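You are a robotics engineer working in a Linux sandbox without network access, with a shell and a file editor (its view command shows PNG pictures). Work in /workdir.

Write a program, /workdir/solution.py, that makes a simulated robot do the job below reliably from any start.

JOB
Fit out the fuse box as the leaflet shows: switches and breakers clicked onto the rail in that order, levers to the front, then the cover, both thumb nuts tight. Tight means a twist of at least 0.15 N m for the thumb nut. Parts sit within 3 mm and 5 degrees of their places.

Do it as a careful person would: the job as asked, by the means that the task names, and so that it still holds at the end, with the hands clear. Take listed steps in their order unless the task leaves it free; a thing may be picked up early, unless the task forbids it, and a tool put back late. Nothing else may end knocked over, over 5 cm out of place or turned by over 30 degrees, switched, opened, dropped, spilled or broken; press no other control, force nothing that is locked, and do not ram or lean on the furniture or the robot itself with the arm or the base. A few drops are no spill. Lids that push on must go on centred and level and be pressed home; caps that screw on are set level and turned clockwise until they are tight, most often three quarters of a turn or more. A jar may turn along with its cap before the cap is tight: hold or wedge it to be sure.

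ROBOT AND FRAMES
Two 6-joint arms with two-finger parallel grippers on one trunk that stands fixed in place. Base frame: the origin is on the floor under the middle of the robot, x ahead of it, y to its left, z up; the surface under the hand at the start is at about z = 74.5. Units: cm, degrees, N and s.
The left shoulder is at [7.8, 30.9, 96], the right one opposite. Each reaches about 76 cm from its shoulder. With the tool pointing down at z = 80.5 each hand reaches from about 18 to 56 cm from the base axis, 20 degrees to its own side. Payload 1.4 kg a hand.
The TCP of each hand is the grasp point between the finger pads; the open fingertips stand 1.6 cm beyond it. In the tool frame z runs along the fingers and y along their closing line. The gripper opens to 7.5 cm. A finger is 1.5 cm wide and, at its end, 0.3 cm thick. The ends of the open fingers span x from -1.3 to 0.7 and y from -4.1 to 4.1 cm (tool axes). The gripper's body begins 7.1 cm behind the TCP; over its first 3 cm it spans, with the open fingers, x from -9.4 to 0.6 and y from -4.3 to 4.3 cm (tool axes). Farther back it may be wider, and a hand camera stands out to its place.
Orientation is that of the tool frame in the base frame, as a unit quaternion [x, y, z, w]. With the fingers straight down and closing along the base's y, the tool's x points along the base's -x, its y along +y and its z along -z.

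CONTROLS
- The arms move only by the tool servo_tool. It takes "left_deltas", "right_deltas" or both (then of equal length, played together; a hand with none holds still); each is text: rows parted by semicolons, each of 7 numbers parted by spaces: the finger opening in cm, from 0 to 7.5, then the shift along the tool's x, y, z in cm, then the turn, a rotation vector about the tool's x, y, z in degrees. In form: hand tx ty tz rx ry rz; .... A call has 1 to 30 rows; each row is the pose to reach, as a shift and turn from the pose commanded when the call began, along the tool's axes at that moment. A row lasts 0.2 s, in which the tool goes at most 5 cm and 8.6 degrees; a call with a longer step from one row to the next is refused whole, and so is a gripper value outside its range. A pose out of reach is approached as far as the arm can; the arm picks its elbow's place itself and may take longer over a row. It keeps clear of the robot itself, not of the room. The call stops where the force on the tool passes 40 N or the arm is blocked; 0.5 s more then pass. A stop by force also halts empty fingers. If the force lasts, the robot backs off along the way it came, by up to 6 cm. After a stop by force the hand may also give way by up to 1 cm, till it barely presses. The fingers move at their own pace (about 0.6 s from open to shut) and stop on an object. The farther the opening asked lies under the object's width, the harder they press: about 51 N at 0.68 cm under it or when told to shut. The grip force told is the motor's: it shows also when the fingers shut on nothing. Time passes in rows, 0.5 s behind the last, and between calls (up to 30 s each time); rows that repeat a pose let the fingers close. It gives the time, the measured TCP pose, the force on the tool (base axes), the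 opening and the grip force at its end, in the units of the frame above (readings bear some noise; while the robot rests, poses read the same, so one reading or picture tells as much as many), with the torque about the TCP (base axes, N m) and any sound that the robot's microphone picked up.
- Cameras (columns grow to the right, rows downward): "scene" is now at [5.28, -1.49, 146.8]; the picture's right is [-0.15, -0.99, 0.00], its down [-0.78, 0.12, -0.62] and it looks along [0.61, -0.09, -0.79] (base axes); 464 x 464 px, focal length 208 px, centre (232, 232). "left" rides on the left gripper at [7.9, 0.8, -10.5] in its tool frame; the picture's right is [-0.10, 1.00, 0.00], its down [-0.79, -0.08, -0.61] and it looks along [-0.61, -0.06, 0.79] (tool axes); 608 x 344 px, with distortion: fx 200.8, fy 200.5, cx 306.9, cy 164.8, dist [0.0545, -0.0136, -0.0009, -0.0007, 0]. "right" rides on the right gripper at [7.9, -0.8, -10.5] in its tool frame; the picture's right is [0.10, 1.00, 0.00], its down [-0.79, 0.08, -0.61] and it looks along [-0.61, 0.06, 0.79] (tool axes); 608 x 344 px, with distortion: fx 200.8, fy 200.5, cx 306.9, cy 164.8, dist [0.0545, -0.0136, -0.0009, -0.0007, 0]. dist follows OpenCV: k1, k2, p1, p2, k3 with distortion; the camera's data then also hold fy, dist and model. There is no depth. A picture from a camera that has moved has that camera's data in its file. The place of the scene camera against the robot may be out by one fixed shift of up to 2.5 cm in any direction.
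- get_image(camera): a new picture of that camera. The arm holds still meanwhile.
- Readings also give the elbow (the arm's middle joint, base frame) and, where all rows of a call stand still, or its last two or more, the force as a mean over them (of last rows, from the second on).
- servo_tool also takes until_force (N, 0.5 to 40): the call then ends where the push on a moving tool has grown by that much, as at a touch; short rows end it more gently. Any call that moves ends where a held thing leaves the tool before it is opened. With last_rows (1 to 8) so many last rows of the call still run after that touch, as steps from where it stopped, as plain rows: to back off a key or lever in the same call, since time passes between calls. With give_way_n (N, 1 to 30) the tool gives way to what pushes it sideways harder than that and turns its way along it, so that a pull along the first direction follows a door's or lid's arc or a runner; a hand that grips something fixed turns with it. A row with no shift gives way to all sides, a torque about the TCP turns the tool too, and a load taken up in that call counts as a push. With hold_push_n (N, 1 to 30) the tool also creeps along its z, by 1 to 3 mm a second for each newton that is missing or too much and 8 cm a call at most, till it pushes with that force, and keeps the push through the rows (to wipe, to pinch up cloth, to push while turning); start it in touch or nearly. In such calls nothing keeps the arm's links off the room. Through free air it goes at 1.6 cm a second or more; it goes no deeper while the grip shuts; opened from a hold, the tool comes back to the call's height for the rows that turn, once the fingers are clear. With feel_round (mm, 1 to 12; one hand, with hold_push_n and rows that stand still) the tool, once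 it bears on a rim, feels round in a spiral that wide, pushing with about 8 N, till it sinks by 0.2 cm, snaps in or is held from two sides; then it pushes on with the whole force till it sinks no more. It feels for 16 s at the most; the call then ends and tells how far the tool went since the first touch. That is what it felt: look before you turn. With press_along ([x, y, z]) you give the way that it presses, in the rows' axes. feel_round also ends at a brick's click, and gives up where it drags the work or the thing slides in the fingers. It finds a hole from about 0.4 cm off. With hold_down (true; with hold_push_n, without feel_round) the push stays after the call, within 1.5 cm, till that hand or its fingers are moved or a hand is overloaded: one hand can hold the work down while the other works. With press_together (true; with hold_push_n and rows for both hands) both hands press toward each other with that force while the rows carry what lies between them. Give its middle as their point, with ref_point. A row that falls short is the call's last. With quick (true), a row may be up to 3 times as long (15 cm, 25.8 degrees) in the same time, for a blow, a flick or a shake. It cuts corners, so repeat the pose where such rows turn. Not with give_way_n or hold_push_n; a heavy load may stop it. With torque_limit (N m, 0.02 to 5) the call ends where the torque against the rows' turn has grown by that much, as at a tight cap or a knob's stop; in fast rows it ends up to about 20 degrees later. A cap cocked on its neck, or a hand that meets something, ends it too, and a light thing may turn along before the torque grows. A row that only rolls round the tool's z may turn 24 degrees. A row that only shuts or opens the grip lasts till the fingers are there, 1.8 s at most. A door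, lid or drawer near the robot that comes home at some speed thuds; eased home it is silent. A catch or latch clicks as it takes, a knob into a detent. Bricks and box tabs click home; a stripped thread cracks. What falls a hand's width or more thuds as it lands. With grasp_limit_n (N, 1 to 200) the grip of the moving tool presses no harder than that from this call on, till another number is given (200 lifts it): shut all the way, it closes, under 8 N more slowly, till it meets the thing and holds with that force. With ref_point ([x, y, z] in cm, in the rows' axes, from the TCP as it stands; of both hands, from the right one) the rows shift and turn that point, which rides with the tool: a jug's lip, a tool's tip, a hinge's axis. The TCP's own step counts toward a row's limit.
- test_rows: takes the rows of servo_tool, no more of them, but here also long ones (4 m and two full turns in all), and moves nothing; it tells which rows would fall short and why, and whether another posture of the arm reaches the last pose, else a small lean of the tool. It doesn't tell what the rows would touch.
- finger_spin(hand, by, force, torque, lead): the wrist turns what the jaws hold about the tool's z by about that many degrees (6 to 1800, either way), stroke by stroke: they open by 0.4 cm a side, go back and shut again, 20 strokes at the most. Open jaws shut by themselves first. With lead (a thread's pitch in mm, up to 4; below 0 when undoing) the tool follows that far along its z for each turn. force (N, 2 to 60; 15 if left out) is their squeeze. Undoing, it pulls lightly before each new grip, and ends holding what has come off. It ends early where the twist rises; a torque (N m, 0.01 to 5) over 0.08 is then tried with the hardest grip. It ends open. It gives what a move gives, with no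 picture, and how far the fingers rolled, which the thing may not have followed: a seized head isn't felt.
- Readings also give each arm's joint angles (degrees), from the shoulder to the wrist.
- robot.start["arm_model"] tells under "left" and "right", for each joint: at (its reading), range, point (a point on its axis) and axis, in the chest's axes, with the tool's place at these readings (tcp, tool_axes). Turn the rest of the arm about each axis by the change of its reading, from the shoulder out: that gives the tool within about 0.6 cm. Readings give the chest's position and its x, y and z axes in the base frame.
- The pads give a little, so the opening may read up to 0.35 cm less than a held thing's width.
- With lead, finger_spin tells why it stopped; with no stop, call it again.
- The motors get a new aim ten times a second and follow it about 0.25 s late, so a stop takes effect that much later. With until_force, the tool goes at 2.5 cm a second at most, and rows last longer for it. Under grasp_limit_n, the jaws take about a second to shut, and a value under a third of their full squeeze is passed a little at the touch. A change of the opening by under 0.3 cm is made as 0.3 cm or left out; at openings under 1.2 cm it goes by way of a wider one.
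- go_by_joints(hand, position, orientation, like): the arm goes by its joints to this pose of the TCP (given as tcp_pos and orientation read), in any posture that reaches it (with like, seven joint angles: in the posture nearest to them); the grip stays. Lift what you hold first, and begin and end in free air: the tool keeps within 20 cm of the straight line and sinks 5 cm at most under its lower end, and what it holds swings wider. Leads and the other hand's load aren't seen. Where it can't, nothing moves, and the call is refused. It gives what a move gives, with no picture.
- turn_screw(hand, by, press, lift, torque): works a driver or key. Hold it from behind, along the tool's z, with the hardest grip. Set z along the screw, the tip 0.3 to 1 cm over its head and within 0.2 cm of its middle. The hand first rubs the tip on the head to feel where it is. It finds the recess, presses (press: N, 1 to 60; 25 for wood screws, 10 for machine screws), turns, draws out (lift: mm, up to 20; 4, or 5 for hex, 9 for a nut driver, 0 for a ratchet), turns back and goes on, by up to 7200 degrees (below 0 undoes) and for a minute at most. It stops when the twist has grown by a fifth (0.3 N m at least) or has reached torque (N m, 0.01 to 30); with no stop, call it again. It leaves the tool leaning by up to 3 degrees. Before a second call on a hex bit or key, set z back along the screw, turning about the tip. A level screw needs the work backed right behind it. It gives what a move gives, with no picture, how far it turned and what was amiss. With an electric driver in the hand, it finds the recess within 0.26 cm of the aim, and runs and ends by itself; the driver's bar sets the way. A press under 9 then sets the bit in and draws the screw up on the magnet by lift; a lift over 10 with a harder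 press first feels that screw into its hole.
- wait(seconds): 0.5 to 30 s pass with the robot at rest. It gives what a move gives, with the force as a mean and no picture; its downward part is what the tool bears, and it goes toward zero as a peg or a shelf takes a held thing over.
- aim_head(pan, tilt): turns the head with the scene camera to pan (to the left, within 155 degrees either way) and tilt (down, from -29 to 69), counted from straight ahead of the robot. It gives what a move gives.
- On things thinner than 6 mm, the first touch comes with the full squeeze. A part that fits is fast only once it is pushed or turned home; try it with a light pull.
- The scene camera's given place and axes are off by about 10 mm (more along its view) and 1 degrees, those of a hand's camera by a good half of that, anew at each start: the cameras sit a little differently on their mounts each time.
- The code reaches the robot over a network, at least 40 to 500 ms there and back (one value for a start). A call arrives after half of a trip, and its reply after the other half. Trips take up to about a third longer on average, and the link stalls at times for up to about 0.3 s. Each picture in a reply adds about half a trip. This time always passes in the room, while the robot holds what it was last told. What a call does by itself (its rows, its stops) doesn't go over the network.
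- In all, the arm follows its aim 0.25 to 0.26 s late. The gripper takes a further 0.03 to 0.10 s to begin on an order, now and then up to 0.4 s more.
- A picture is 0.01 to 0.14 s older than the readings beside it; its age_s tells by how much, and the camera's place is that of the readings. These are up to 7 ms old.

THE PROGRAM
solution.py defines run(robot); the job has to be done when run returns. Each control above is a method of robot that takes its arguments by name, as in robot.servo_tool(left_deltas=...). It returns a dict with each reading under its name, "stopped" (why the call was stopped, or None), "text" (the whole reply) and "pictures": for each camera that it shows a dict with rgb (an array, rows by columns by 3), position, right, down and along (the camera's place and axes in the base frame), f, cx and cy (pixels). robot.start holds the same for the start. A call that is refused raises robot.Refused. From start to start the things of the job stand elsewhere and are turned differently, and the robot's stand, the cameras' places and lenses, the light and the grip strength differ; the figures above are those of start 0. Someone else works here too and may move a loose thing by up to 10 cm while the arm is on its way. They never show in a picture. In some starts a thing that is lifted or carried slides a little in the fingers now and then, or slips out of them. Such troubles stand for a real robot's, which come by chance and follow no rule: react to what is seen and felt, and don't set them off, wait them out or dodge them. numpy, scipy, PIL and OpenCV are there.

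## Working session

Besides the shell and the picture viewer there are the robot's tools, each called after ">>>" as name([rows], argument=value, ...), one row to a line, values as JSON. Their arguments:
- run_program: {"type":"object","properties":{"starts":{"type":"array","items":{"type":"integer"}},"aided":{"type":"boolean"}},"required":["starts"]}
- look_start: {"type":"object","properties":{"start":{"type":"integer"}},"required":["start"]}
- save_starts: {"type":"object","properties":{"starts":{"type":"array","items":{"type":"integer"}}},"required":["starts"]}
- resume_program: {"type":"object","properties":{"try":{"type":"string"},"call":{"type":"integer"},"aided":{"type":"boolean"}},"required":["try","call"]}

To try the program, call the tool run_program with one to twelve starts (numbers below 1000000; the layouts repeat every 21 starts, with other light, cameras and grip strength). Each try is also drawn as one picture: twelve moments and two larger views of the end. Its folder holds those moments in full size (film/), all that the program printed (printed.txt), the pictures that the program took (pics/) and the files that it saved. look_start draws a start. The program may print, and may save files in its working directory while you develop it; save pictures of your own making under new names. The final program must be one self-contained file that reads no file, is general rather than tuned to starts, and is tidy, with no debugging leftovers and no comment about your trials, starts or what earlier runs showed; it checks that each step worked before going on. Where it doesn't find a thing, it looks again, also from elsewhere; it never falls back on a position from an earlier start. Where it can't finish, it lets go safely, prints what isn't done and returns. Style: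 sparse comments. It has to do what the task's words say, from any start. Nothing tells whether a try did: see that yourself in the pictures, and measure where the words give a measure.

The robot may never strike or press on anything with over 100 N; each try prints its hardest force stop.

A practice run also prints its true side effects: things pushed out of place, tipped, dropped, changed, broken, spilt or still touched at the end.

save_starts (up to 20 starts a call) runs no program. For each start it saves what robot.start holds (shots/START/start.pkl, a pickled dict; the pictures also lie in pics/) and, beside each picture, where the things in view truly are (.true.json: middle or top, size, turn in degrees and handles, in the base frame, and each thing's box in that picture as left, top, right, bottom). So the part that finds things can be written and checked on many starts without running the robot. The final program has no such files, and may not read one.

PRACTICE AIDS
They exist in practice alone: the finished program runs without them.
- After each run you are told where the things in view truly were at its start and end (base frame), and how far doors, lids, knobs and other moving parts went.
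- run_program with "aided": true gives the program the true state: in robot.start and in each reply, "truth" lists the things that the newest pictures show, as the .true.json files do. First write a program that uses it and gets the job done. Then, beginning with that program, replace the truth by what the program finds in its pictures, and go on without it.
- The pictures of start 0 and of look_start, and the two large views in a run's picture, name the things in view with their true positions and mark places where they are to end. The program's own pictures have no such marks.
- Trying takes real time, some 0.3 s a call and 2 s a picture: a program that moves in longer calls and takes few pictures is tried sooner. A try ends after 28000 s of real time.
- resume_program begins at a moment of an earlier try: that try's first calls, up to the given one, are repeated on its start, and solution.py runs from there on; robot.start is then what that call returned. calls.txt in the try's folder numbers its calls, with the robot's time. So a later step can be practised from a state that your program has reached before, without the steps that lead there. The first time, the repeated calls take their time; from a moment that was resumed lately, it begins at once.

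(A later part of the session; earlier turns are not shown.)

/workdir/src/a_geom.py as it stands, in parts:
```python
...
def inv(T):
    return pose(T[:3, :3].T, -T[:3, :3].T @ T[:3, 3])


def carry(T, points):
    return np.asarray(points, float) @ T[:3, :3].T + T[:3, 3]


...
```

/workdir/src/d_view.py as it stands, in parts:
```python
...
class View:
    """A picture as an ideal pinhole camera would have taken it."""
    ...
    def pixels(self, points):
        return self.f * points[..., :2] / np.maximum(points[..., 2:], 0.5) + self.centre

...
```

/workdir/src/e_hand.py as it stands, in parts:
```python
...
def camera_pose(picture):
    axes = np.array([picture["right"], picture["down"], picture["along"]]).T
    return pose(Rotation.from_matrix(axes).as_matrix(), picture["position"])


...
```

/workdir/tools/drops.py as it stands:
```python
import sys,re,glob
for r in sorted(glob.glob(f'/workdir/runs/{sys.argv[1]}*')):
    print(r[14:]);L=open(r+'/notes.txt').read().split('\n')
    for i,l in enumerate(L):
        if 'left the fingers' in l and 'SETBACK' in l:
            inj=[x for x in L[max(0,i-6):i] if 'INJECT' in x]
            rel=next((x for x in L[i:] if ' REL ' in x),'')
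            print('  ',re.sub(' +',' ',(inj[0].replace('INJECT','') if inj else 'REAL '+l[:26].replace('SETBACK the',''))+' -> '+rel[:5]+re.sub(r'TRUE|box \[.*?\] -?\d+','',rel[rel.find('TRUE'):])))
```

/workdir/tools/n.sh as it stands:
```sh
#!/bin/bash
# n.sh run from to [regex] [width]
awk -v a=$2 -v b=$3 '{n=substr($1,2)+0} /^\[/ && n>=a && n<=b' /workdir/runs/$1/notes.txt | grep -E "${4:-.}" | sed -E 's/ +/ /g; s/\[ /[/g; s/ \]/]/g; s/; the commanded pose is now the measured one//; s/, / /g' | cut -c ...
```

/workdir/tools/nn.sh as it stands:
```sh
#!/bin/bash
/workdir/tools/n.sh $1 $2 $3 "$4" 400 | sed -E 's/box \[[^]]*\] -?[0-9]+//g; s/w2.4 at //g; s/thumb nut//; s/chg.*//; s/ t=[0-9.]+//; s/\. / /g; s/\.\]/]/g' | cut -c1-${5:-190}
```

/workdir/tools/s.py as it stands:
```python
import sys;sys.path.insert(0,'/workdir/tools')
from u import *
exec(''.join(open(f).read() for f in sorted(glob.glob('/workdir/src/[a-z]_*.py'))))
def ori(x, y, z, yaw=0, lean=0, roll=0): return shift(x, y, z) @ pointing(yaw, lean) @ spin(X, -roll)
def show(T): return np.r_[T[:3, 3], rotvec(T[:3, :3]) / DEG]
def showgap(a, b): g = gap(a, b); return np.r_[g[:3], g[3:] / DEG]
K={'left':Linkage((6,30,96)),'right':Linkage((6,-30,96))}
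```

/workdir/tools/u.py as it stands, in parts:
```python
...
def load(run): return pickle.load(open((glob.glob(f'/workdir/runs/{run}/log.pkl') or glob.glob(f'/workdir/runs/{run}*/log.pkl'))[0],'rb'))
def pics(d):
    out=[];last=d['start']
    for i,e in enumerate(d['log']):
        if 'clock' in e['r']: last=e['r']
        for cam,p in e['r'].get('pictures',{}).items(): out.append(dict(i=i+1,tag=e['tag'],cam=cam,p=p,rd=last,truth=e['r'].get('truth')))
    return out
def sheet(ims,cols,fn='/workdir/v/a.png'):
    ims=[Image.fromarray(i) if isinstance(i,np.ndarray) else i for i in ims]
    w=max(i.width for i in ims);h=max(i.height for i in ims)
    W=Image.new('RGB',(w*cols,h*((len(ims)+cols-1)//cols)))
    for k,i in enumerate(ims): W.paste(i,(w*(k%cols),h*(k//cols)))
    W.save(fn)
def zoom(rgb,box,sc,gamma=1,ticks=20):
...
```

>>> run_program(starts=[26,27,28,31,33,36], aided=true)

```text
start 26: the program ran to its end; ended at 1281 s after 581 calls; force stops 0; side effects: none; picture: runs/019_start26/film.png
truly, at the start (base frame, cm): fuse box cover middle [53.5, -40.5, 77.5], turned -90.0 degrees; red main switch middle [58.5, 31.8, 79.3], turned -91.0 degrees; orange safety switch middle [58.7, 46.8, 79.3], turned -91.0 degrees; purple breaker middle [47.0, 36.5, 79.3], turned -91.0 degrees; yellow breaker middle [47.1, 48.0, 79.3], turned -91.0 degrees; blue breaker middle [58.6, 39.3, 79.3], turned -91.0 degrees; black breaker middle [46.9, 31.0, 79.3], turned -91.0 degrees; green breaker middle [47.0, 42.3, 79.3], turned -91.0 degrees; thumb nut middle [43.0, -35.5, 76.8], turned -90.0 degrees; thumb nut middle [43.0, -45.5, 76.8], turned -90.0 degrees; cover board middle [51.5, -40.5, 75.5], turned -90.0 degrees; breaker board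 middle [52.8, 39.4, 75.3], turned -91.0 degrees
truly, at the end (base frame, cm): fuse box cover middle [53.5, -40.5, 77.5], turned -90.0 degrees; red main switch middle [38.8, 3.5, 80.2], turned -90.0 degrees; orange safety switch middle [38.8, -0.1, 80.2], turned -90.0 degrees; purple breaker middle [38.8, -2.8, 80.2], turned -90.0 degrees; yellow breaker middle [38.8, -4.6, 80.2], turned -90.0 degrees; blue breaker middle [38.8, -6.4, 80.2], turned -90.0 degrees; black breaker middle [38.7, -8.2, 80.2], turned -90.0 degrees; green breaker middle [56.0, 14.9, 75.4], turned -127.0 degrees; thumb nut middle [43.0, -35.5, 76.8], turned -90.0 degrees; thumb nut middle [43.0, -45.5, 76.8], turned -90.0 degrees; cover board middle [51.5, -40.5, 75.5], turned -90.0 degrees; breaker board middle [52.8, 39.4, 75.3], turned -91.0 degrees
truly, parts that move: vice handle turns from 0 (shut) to 4900 (open) degrees: 0 at the start, 0 to 0 on the way, 0 at the end; vice jaw slides from -2 (shut) to 55 (open) mm: -2 at the start, -2 to -2 on the way, -2 at the end
red part, try 1: the red part left the fingers
red part, try 2: the red part left the fingers
orange part, try 1: the orange part left the fingers
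purple part, try 1: the purple part left the fingers
yellow part, try 1: the yellow part left the fingers
blue part, try 1: the blue part left the fingers
black part, try 1: the black part left the fingers
green part, try 1: the green part left the fingers
green part, try 2: the green part left the fingers
green part, try 3: the green part can't be gripped where it is
green part, try 4: the green part can't be gripped where it is
green part, try 5: the green part can't be gripped where it is
green part, try 6: the green part can't be gripped where it is
Not done: fit the green part; fit the cover; tighten the first nut; tighten the second nut
581 calls cpu 368

start 27: the program ran to its end; ended at 2144 s after 643 calls; force stops 0; side effects: none; picture: runs/019_start27/film.png
truly, at the start (base frame, cm): fuse box cover middle [53.5, -45.5, 77.5], turned -90.0 degrees; red main switch middle [59.6, 26.8, 79.3], turned -90.0 degrees; orange safety switch middle [59.5, 41.8, 79.3], turned -90.0 degrees; purple breaker middle [47.9, 31.3, 79.3], turned -90.0 degrees; yellow breaker middle [47.9, 42.8, 79.3], turned -90.0 degrees; blue breaker middle [59.5, 34.3, 79.3], turned -90.0 degrees; black breaker middle [48.0, 25.8, 79.3], turned -90.0 degrees; green breaker middle [47.9, 37.1, 79.3], turned -90.0 degrees; thumb nut middle [43.0, -40.5, 76.8], turned -90.0 degrees; thumb nut middle [43.0, -50.5, 76.8], turned -90.0 degrees; cover board middle [51.5, -45.5, 75.5], turned -90.0 degrees; breaker board middle [53.7, 34.3, 75.3], turned -90.0 degrees
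truly, at the end (base frame, cm): fuse box cover middle [53.5, -45.5, 77.5], turned -90.0 degrees; red main switch middle [37.5, 2.5, 80.2], turned -87.0 degrees; orange safety switch middle [37.6, -1.1, 80.2], turned -87.0 degrees; purple breaker middle [37.8, -3.8, 80.2], turned -87.0 degrees; yellow breaker middle [37.8, -5.6, 80.2], turned -87.0 degrees; blue breaker middle [37.9, -7.4, 80.2], turned -87.0 degrees; black breaker middle [19.7, 28.6, 75.4], turned -74.0 degrees; green breaker middle [47.9, 37.1, 79.3], turned -90.0 degrees; thumb nut middle [43.0, -40.5, 76.8], turned -90.0 degrees; thumb nut middle [43.0, -50.5, 76.8], turned -90.0 degrees; cover board middle [51.5, -45.5, 75.5], turned -90.0 degrees; breaker board middle [53.7, 34.3, 75.3], turned -90.0 degrees
truly, parts that move: vice handle turns from 0 (shut) to 4900 (open) degrees: 0 at the start, 0 to 0 on the way, 0 at the end; vice jaw slides from -2 (shut) to 55 (open) mm: -2 at the start, -2 to -2 on the way, -2 at the end
red part, try 1: the red part left the fingers
orange part, try 1: the orange part left the fingers
purple part, try 1: the purple part left the fingers
yellow part, try 1: the yellow part left the fingers
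blue part, try 1: the blue part left the fingers
black part, try 1: the black part left the fingers
black part, try 2: not found: black part
black part, try 3: not found: black part
black part, try 4: not found: black part
black part, try 5: not found: black part
black part, try 6: not found: black part
Not done: fit the black part; fit the green part; fit the cover; tighten the first nut; tighten the second nut
643 calls cpu 1100

start 28: the program ran to its end; ended at 2369 s after 730 calls; force stops 0; side effects: none; picture: runs/019_start28/film.png
truly, at the start (base frame, cm): fuse box cover middle [53.5, -40.5, 77.5], turned -90.0 degrees; red main switch middle [59.7, 31.3, 79.3], turned -91.0 degrees; orange safety switch middle [60.0, 46.3, 79.3], turned -91.0 degrees; purple breaker middle [48.2, 36.1, 79.3], turned -91.0 degrees; yellow breaker middle [48.5, 47.6, 79.3], turned -91.0 degrees; blue breaker middle [59.9, 38.8, 79.3], turned -91.0 degrees; black breaker middle [48.1, 30.6, 79.3], turned -91.0 degrees; green breaker middle [48.3, 41.9, 79.3], turned -91.0 degrees; thumb nut middle [43.0, -35.5, 76.8], turned -90.0 degrees; thumb nut middle [43.0, -45.5, 76.8], turned -90.0 degrees; cover board middle [51.5, -40.5, 75.5], turned -90.0 degrees; breaker board middle [54.1, 38.9, 75.3], turned -91.0 degrees
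truly, at the end (base frame, cm): fuse box cover middle [53.5, -40.5, 77.5], turned -90.0 degrees; red main switch middle [38.2, 3.6, 80.2], turned -90.0 degrees; orange safety switch middle [38.3, 0.0, 80.2], turned -90.0 degrees; purple breaker middle [38.3, -2.7, 80.2], turned -90.0 degrees; yellow breaker middle [38.3, -4.5, 80.2], turned -90.0 degrees; blue breaker middle [38.3, -6.3, 80.2], turned -90.0 degrees; black breaker middle [33.0, 31.0, 77.8], turned -91.0 degrees; green breaker middle [48.3, 41.9, 79.3], turned -91.0 degrees; thumb nut middle [43.0, -35.5, 76.8], turned -90.0 degrees; thumb nut middle [43.0, -45.5, 76.8], turned -90.0 degrees; cover board middle [51.5, -40.5, 75.5], turned -90.0 degrees; breaker board middle [54.0, 38.9, 75.3], turned -91.0 degrees
truly, parts that move: vice handle turns from 0 (shut) to 4900 (open) degrees: 0 at the start, 0 to 0 on the way, 0 at the end; vice jaw slides from -2 (shut) to 55 (open) mm: -2 at the start, -2 to -2 on the way, -2 at the end
red part, try 1: the red part left the fingers
orange part, try 1: the orange part left the fingers
purple part, try 1: the purple part left the fingers
purple part, try 2: the purple part is not where it should be
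yellow part, try 1: the yellow part left the fingers
blue part, try 1: the blue part left the fingers
blue part, try 2: the blue part is not where it should be
black part, try 1: the black part left the fingers
black part, try 2: not found: black part
black part, try 3: not found: black part
black part, try 4: not found: black part
black part, try 5: not found: black part
black part, try 6: not found: black part
Not done: fit the black part; fit the green part; fit the cover; tighten the first nut; tighten the second nut
730 calls cpu 1122

start 31: the program ran to its end; ended at 1306 s after 686 calls; force stops 0; side effects: none; picture: runs/019_start31/film.png
truly, at the start (base frame, cm): fuse box cover middle [48.5, -40.5, 77.5], turned -90.0 degrees; red main switch middle [54.6, 31.4, 79.3], turned -87.0 degrees; orange safety switch middle [53.9, 46.4, 79.3], turned -87.0 degrees; purple breaker middle [42.8, 35.3, 79.3], turned -87.0 degrees; yellow breaker middle [42.2, 46.8, 79.3], turned -87.0 degrees; blue breaker middle [54.2, 38.9, 79.3], turned -87.0 degrees; black breaker middle [43.1, 29.8, 79.3], turned -87.0 degrees; green breaker middle [42.5, 41.1, 79.3], turned -87.0 degrees; thumb nut middle [38.0, -35.5, 76.8], turned -90.0 degrees; thumb nut middle [38.0, -45.5, 76.8], turned -90.0 degrees; cover board middle [46.5, -40.5, 75.5], turned -90.0 degrees; breaker board middle [48.4, 38.6, 75.3], turned -87.0 degrees
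truly, at the end (base frame, cm): fuse box cover middle [39.2, -3.0, 82.6], turned -90.0 degrees; red main switch middle [39.1, 3.2, 80.2], turned -90.0 degrees; orange safety switch middle [39.1, -0.4, 80.2], turned -90.0 degrees; purple breaker middle [39.1, -3.1, 80.2], turned -90.0 degrees; yellow breaker middle [39.1, -4.9, 80.2], turned -90.0 degrees; blue breaker middle [39.1, -6.7, 80.2], turned -90.0 degrees; black breaker middle [39.1, -8.5, 80.2], turned -91.0 degrees; green breaker middle [39.1, -10.3, 80.2], turned -91.0 degrees; thumb nut middle [25.8, -32.0, 75.9], turned -102.0 degrees; thumb nut middle [39.2, -14.9, 83.9], turned -60.0 degrees; cover board middle [46.5, -40.5, 75.5], turned -90.0 degrees; breaker board middle [48.4, 38.6, 75.3], turned -87.0 degrees
truly, parts that move: vice handle turns from 0 (shut) to 4900 (open) degrees: 0 at the start, 0 to 0 on the way, 0 at the end; vice jaw slides from -2 (shut) to 55 (open) mm: -2 at the start, -2 to -2 on the way, -2 at the end
yellow part, try 1: the yellow part left the fingers
blue part, try 1: the blue part left the fingers
black part, try 1: the black part left the fingers
black part, try 2: the black part is not where it should be
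green part, try 1: the green part left the fingers
cover, try 1: the cover left the fingers
thumb nut, try 1: the thumb nut left the fingers
thumb nut, try 1: the thumb nut left the fingers
thumb nut, try 2: the fingers missed the thumb nut
thumb nut, try 3: the fingers missed the thumb nut
thumb nut, try 4: the fingers missed the thumb nut
thumb nut, try 5: the fingers missed the thumb nut
thumb nut, try 6: the fingers missed the thumb nut
Not done: tighten the second nut
686 calls cpu 377

start 33: the program ran to its end; ended at 256 s after 103 calls; force stops 0; side effects: sb main is still touched; picture: runs/019_start33/film.png
truly, at the start (base frame, cm): fuse box cover middle [48.5, -35.5, 77.5], turned -90.0 degrees; red main switch middle [53.9, 36.4, 79.3], turned -89.0 degrees; orange safety switch middle [53.7, 51.4, 79.3], turned -89.0 degrees; purple breaker middle [42.2, 40.8, 79.3], turned -89.0 degrees; yellow breaker middle [42.1, 52.3, 79.3], turned -89.0 degrees; blue breaker middle [53.8, 43.9, 79.3], turned -89.0 degrees; black breaker middle [42.3, 35.3, 79.3], turned -89.0 degrees; green breaker middle [42.2, 46.6, 79.3], turned -89.0 degrees; thumb nut middle [38.0, -30.5, 76.8], turned -90.0 degrees; thumb nut middle [38.0, -40.5, 76.8], turned -90.0 degrees; fuse box middle [49.0, -2.5, 78.8], turned -90.0 degrees; breaker board middle [48.0, 43.9, 75.3], turned -89.0 degrees; cover board middle [46.5, -35.5, 75.5], turned -90.0 degrees
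truly, at the end (base frame, cm): fuse box cover middle [48.5, -35.5, 77.5], turned -90.0 degrees; red main switch middle [60.5, 18.4, 86.8], turned -66.0 degrees; orange safety switch middle [53.7, 51.4, 79.3], turned -89.0 degrees; purple breaker middle [42.2, 40.8, 79.3], turned -89.0 degrees; blue breaker middle [53.8, 43.9, 79.3], turned -89.0 degrees; black breaker middle [42.3, 35.3, 79.3], turned -89.0 degrees; thumb nut middle [38.0, -30.5, 76.8], turned -90.0 degrees; thumb nut middle [38.0, -40.5, 76.8], turned -90.0 degrees; fuse box leaflet middle [74.8, 7.2, 87.8], turned -89.0 degrees; cover board middle [46.5, -35.5, 75.5], turned -90.0 degrees; breaker board middle [48.0, 43.9, 75.3], turned -89.0 degrees; fuse box middle [38.1, -2.1, 78.8], turned -90.0 degrees; polishing rag middle [38.2, -82.9, 96.1], its own corners [[24.5, -96.2, 96.1], [50.5, -96.6, 96.1], [51.3, -70.4, 96.1], [25.2, -69.9, 96.1]], 100% lying open
truly, parts that move: vice handle turns from 0 (shut) to 4900 (open) degrees: 0 at the start, 0 to 0 on the way, 0 at the end
red part, try 1: the red part left the fingers
red part, try 2: no free way for the arm
red part, try 3: no free way for the arm
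red part, try 4: no free way for the arm
red part, try 5: no free way for the arm
red part, try 6: no free way for the arm
Not done: fit the red part; fit the orange part; fit the purple part; fit the yellow part; fit the blue part; fit the black part; fit the green part; fit the cover; tighten the first nut; tighten the second nut
103 calls cpu 111

start 36: the program ran to its end; ended at 528 s after 165 calls; force stops 0; side effects: none; picture: runs/019_start36/film.png
truly, at the start (base frame, cm): fuse box cover middle [48.5, -40.5, 77.5], turned -90.0 degrees; red main switch middle [54.3, 31.0, 79.3], turned -90.0 degrees; orange safety switch middle [54.3, 46.0, 79.3], turned -90.0 degrees; purple breaker middle [42.7, 35.5, 79.3], turned -90.0 degrees; yellow breaker middle [42.7, 47.0, 79.3], turned -90.0 degrees; blue breaker middle [54.3, 38.5, 79.3], turned -90.0 degrees; black breaker middle [42.7, 30.0, 79.3], turned -90.0 degrees; green breaker middle [42.7, 41.3, 79.3], turned -90.0 degrees; thumb nut middle [38.0, -35.5, 76.8], turned -90.0 degrees; thumb nut middle [38.0, -45.5, 76.8], turned -90.0 degrees; cover board middle [46.5, -40.5, 75.5], turned -90.0 degrees; breaker board middle [48.5, 38.5, 75.3], turned -90.0 degrees
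truly, at the end (base frame, cm): fuse box cover middle [48.5, -40.5, 77.5], turned -90.0 degrees; red main switch middle [38.1, 3.3, 80.2], turned -89.0 degrees; orange safety switch middle [62.8, -8.3, 78.9], turned -179.0 degrees; purple breaker middle [42.7, 35.5, 79.3], turned -90.0 degrees; yellow breaker middle [42.7, 47.0, 79.3], turned -90.0 degrees; blue breaker middle [54.3, 38.5, 79.3], turned -90.0 degrees; black breaker middle [42.7, 30.0, 79.3], turned -90.0 degrees; green breaker middle [42.7, 41.3, 79.3], turned -90.0 degrees; thumb nut middle [38.0, -35.5, 76.8], turned -90.0 degrees; thumb nut middle [38.0, -45.5, 76.8], turned -90.0 degrees; cover board middle [46.5, -40.5, 75.5], turned -90.0 degrees; breaker board middle [48.5, 38.5, 75.3], turned -90.0 degrees
truly, parts that move: vice handle turns from 0 (shut) to 4900 (open) degrees: 0 at the start, 0 to 0 on the way, 0 at the end; vice jaw slides from -2 (shut) to 55 (open) mm: -2 at the start, -2 to -2 on the way, -2 at the end
red part, try 1: the red part left the fingers
orange part, try 1: the orange part left the fingers
orange part, try 2: the orange part can't be gripped where it is
orange part, try 3: the orange part can't be gripped where it is
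orange part, try 4: the orange part can't be gripped where it is
orange part, try 5: the orange part can't be gripped where it is
orange part, try 6: the orange part can't be gripped where it is
Not done: fit the orange part; fit the purple part; fit the yellow part; fit the blue part; fit the black part; fit the green part; fit the cover; tighten the first nut; tighten the second nut
165 calls cpu 266
```

```bash
cd /workdir; python3 tools/drops.py 019; tools/nn.sh 019_start33 48 103 "INJECT|SETBACK|PLAN|REL" 260 | head -24
```

```text
019_start26
   [58] red part [58.58 32.35 87.85] -> [67] [21.1 34.5 5. ] yaw -2.0 tilt 7 
   REAL [100] red part -> [108] [-7.1 48.6 3.6] yaw 37.0 tilt 0 
   [148] orange part [31.01 46.43 85.33] -> [159] [-6.9 49. 3.6] yaw 39.0 tilt 0 
   [196] purple part [46.49 36.83 90.65] -> [207] [ 6.3 39.3 5. ] yaw -1.0 tilt 7 
   [244] yellow part [46.44 48.32 85.63] -> [253] [ 8.3 50.7 4.8] yaw -1.0 tilt 0 
   [317] blue part [45.79 12.14 90.58] -> [327] [14.9 20.3 0.9] yaw -5.0 tilt 90 
   [386] black part [46.17 31.39 84.37] -> [455] [-7.8 28.3 0.9] yaw 143.0 tilt 90 
   [516] green part [51.85 21.96 91.16] -> [526] [16.3 25.2 4.1] yaw 8.0 tilt 90 
   REAL [559] green pa -> 
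019_start27
   [56] red part [57.46 25.98 91.5 ] -> [65] [20.53 28.76 5. ] yaw 0.0 tilt 7 
   [104] orange part [59.25 42.12 82.6 ] -> [114] [24.16 44.4 4.8 ] yaw -4.0 tilt 0 
   [172] purple part [47.54 31.75 87.3 ] -> [181] [12.03 34.62 4.8 ] yaw -3.0 tilt 0 
   [222] yellow part [37.57 -6.02 83.94] -> [233] [-0.02 -2.3 5.7 ] yaw 0.0 tilt 0 
   [271] blue part [59.07 34.62 83.86] -> [281] [22.37 36.98 5. ] yaw -3.0 tilt 7 
   [320] black part [47.73 26.26 90.48] -> 
019_start28
   [55] red part [33.95 46.02 86.24] -> [66] [-3.9 48.4 3.6] yaw 39.0 tilt 0 
   [108] orange part [33.97 46.04 85.37] -> [119] [-3.4 46.3 3.6] yaw 39.0 tilt 0 
   [156] purple part [40.39 -0.75 91.27] -> [168] [12.2 9.3 1.7] yaw 90.0 tilt 92 
   [257] yellow part [38.54 -5.57 86.83] -> [268] [ 1.9 -6.4 4.7] yaw 0.0 tilt 64 
   [328] blue part [33.87 45.85 88.74] -> [338] [-7.8 49.3 0.9] yaw 36.0 tilt 90 
   [406] black part [47.34 30.91 84.06] -> 
019_start31
   [145] yellow part [41.62 46.75 88.82] -> [154] [ 1.1 49.3 5. ] yaw -4.0 tilt 8 
   [214] blue part [54.09 39.09 90.32] -> [223] [16.4 42.4 5. ] yaw 10.0 tilt 7 
   [290] black part [46.92 11.38 92.17] -> [326] [18.3 26.1 0.9] yaw -5.0 tilt 90 
   [391] green part [41.92 41. 90.62] -> [407] [-16.9 43.6 4.1] yaw 2.0 tilt 90 
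   [472] cover [ 48.91 -32.9 89.3 ] -> [482] [ 9.8 -29.6 3. ] yaw 0.0 tilt 5 
   [526] thumb nut [ 37.64 -45.43 85.62] -> [537] [ -1.1 -32.4 2.3] yaw 0.0 tilt 0 [ -1.4 -42.2 2.3] yaw 0.0 tilt 0 
   [572] thumb nut [ 37.69 -35.58 85.65] -> [588] [-13.4 -28.6 1.4] yaw -6.0 tilt 180 [ 0.1 -11.8 9.4] yaw 30.0 tilt 0 
019_start33
   [59] red part [45.99 11.85 90.61] -> [70] [22.9 19.3 4.1] yaw 26.0 tilt 90 
   REAL [79] red part -> [91] [22.7 20.6 4.1] yaw 24.0 tilt 90 
019_start36
   [64] red part [53.18 23.93 90.78] -> [74] [18.46 26.08 3.6 ] yaw 6.0 tilt 0 
   [117] orange part [42.96 3.26 91.39] -> 
[49] REL red part [15.45 32.34 -1.08 0.09 0.26 0.49] TRUE [15.8 38.5 4.8] yaw 1.0 tilt 0 
[51] REL red part [15.41 32.31 -1.08 0.22 0.32 0.49] TRUE [15.8 38.5 4.8] yaw 1.0 tilt 0 
[57] REL red part [15.1 32.28 0.64 0 0.7 0.53] TRUE [15.5 38.4 6.5] yaw 1.0 tilt 0 
[57] PLAN red part l w4.5 at [38 5 83] z[-0 -0.2 -1] m5.5 c0.2 1 0.5s
[59] INJECT red part [45.99 11.85 90.61]
[61] SETBACK the red part left the fingers
[66] PLAN red part l w3.5 at [61 17 82] z[0.8 0.4 -0.5] m5.7 c2.4 > l w3.5 at [29 51 78] z[-0.1 -0.5 -0.9] m4.2 c1.8 > l w4.5 at [28 48 81] z[0.2 -0 -1] m8.7 c0.2 > l w4.5 at [38 4 83] z[-0 -0.2 -1] m5.5 c0.3 29 0.8s
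[70] REL red part [26.11 14.65 2.01 20.52 -88.59 20.25] TRUE [22.9 19.3 4.1] yaw 26.0 tilt 90 
[73] REL red part [26.13 14.79 1.86 20.23 -87.71 20.29] TRUE [22.9 19.3 4.1] yaw 26.0 tilt 90 
[78] REL red part [25.83 14.88 3.62 20.34 -87.89 19.76] TRUE [22.6 19.4 5.6] yaw 25.0 tilt 90 
[78] PLAN red part l w3.5 at [28 51 78] z[-0.1 -0.5 -0.9] m4.2 c0.3 > l w4.5 at [28 48 81] z[0.2 -0 -1] m8.7 c0.2 > l w4.5 at [38 4 83] z[-0 -0.2 -1] m5.5 c0.3 25 0.7s
[78] SETBACK no free way for the arm
[79] SETBACK the red part left the fingers
[80] SETBACK no free way for the arm
[87] PLAN red part l w3.5 at [61 19 82] z[0.8 0.4 -0.5] m6.0 c6.1 > l w3.5 at [29 51 78] z[-0.1 -0.5 -0.9] m4.2 c1.8 > l w4.5 at [28 48 81] z[0.2 -0 -1] m8.7 c0.2 > l w4.5 at [38 4 83] z[-0 -0.2 -1] m5.5 c0.3 29 0.7s
[91] REL red part [25.93 15.9 2.02 19.45 -88.77 19.28] TRUE [22.7 20.6 4.1] yaw 24.0 tilt 90 
[94] REL red part [25.93 15.9 2 19.32 -88.66 19.23] TRUE [22.7 20.6 4.1] yaw 24.0 tilt 90 
[99] REL red part [25.97 15.74 2.09 19.83 -88.19 18.55] TRUE [22.7 20.4 4.1] yaw 25.0 tilt 90 
[99] PLAN red part l w3.5 at [29 54 78] z[-0.1 -0.5 -0.9] m3.5 c0.3 > l w4.5 at [28 48 81] z[0.2 -0 -1] m8.7 c0.2 > l w4.5 at [38 4 83] z[-0 -0.2 -1] m5.5 c0.3 25 0.7s
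[99] SETBACK no free way for the arm
[101] PLAN red part l w3.5 at [29 54 78] z[-0.1 -0.5 -0.9] m3.5 c0.3 > l w4.5 at [28 48 81] z[0.2 -0 -1] m8.7 c0.2 > l w4.5 at [38 4 83] z[-0 -0.2 -1] m5.5 c0.3 25 0.7s
[101] SETBACK no free way for the arm
[103] PLAN red part l w3.5 at [29 54 78] z[-0.1 -0.5 -0.9] m3.5 c0.3 > l w4.5 at [28 48 81] z[0.2 -0 -1] m8.7 c0.2 > l w4.5 at [38 4 83] z[-0 -0.2 -1] m5.5 c0.3 25 0.7s
[103] SETBACK no free way for the arm
```

```bash
cd /workdir; tools/nn.sh 019_start31 584 598 "servo|SETBACK|PLAN|REL" 170; tools/nn.sh 019_start28 406 470 "RANK" 200 | head -12;  tools/nn.sh 019_start27 320 400 "RANK.*;" 200 | head -12; python3 - <<'E'
import sys;sys.path.insert(0,'tools')
exec(open('tools/s.py').read())
ims=[]
for run,lo,pt in (('019_start28',406,(33,31,77.8)),('019_start27',320,(19.7,28.6,75.4)),('019_start26',388,(31,25.6,75.4))):
    d=load(run);k=0
    for p in pics(d):
        if lo<p['i']<lo+70 and k<6:
            v=View(p['p']);u,w=v.pixels(carry(inv(camera_pose(p['p'])),pt))
            if 50<u<558 and 45<w<190:
                im=zoom(np.clip(v.image,0,255).astype(np.uint8),(int(u)-50,max(0,int(w)-45),int(u)+50,int(w)+45),2.4,ticks=0);ImageDraw.Draw(im).text((2,2),str(p['i']),fill='yellow');ims.append(im);k+=1
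    ims+= [Image.new('RGB',(2,2))]*(6-k)
sheet(ims,6)
E
```

```text
[584] PLAN  l w1.6 at [26 -31 78] z[-0 -0.7 -0.7] m1.5 c3.9 > l w1.6 at [29 36 77] z[-0.4 -0.5 -0.8] m5.5 c4.9 > l [28 33 76] z[0.1 0.7 -0.7] m4.2 c2.8 > l [39 9 84] z[-0
[585] servo r [24.89 -43.38 96.73] F [0.5 0.5 0.1] g 7.51 0.2 
[586] servo l [26.19 -30.16 87.85] F [1.2 -3.3 0.4] g 3.6 0.0 
[587] servo l [26.14 -30.12 82.17] F [0.8 -0.7 0.4] g 3.6 0.0 
[588] REL  [-2.66 -42.5 -4.43 104.39 -145.9 3.86] TRUE [-13.4 -28.6 1.4] yaw -6.0 tilt 180  TRUE [0.1 -11.8 9.4] yaw 30.0 tilt 0 
[589] servo l [25.99 -30.09 79.25] F [-0.4 0.3 -0.5] g 3.6 0.1 
[590] servo l [26.34 -30.05 79.17] F [-0.4 0.3 0.5] g 3.6 0.1 
[591] REL  [-2.55 -42.46 -4.42 103.76 -145.79 4.07] TRUE [-13.4 -28.6 1.4] yaw -6.0 tilt 180  TRUE [0.1 -11.8 9.4] yaw 30.0 tilt 0 
[592] servo l [26.38 -29.98 78.63] F [-1.8 4.6 0.4] g 3.6 0.1 
[593] servo l [26.46 -30.16 77.7] F [0.8 -0.4 -0.6] g 3.6 0.1 
[594] servo l [26.57 -30.01 77.32] F [-0.6 -0.4 -0.1] g 3.6 0.0 
[595] servo l [26.55 -30.03 77.27] F [-0.05 -0.58 0.49] g 2.2 54.2 
[595] SETBACK the fingers missed the 
[596] servo l [26.45 -29.9 76.87] F [0.44 -0.31 0.22] g 3.6 0.1 
[597] servo l [26.45 -29.73 80.64] F [-0.7 -0.1 -0.3] g 3.6 0.0 
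[598] servo l [26.03 -29.56 86.11] F [-0.4 2.2 -0.5] g 3.6 0.1 
[412] RANK black part 0 cpu 152
[416] RANK black part 0 cpu 158
[418] RANK black part 0 cpu 165
[420] RANK black part 1 cpu 171
[422] RANK black part 0 cpu 177
[424] RANK black part 0 cpu 183
[426] RANK black part 0 cpu 190
[428] RANK black part 0 cpu 196
[430] RANK black part 1 cpu 205
[432] RANK black part 0 cpu 212
[434] RANK black part 1 [30.5 31.1 80.1] t101 y179 [-0.3 -0 -0 0.7]; cpu 215
[436] RANK black part 4 [30.5 31.1 80.1] t101 y179 [-0 -0 0.6 -0.4]; cpu 224
[325] RANK black part 1 [40.7 9.7 82.3] t51 y174 [0.1]; cpu 148
```

View /workdir/v/a.png

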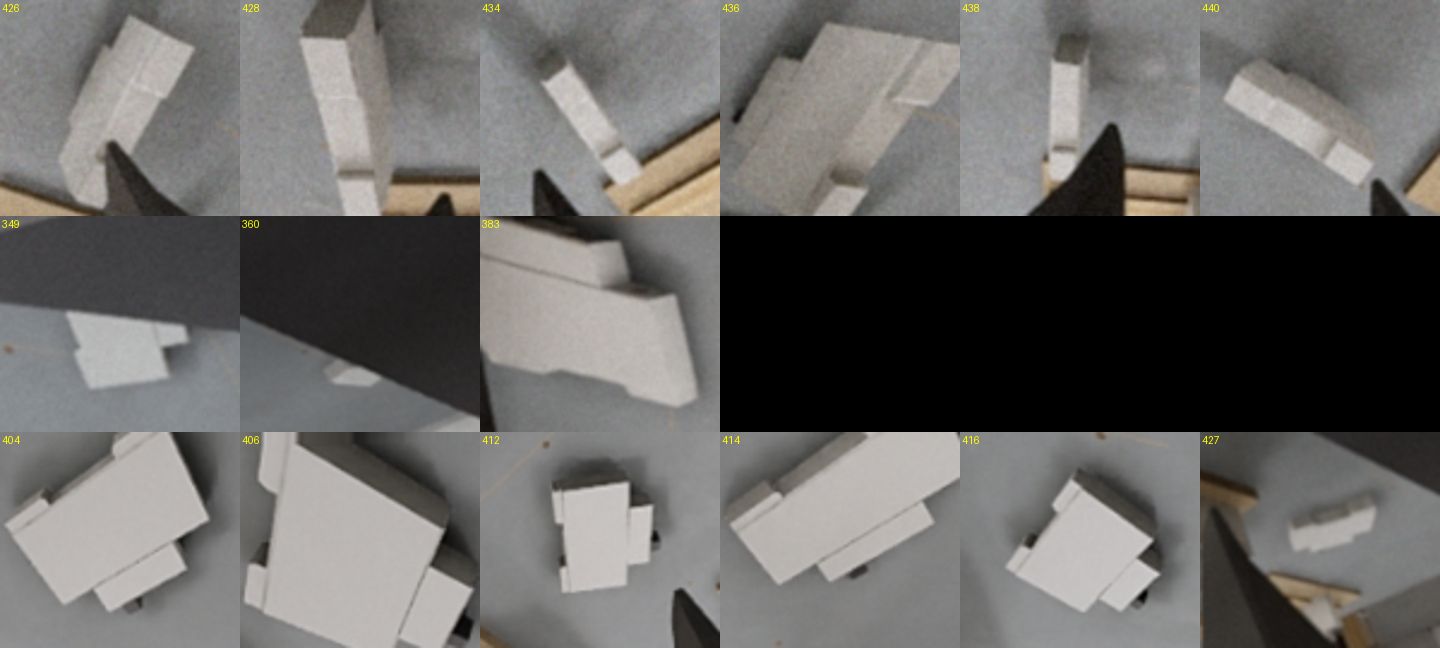

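```bash
cd /workdir; ls; wc -l src/*.py; cat tools/b.sh
```

```text
exp
pics
runs
shots
solution.py
src
start0
tools
v
   92 src/a_geom.py
  109 src/b_shape.py
   78 src/c_models.py
   75 src/d_grips.py
  213 src/d_view.py
   59 src/e_hand.py
   76 src/f_belief.py
  185 src/g_arm.py
   93 src/h_see.py
   64 src/i_move.py
  165 src/i_search.py
  115 src/j_plan.py
  119 src/k_handle.py
  297 src/m_job.py
 1740 total
#!/bin/bash
cd /workdir; cat src/[a-z]_*.py exp/lib.py exp/$1.py > solution.py; python3 -m pyflakes solution.py 2>/dev/null; python3 -c "import ast;ast.parse(open('solution.py').read())"
```

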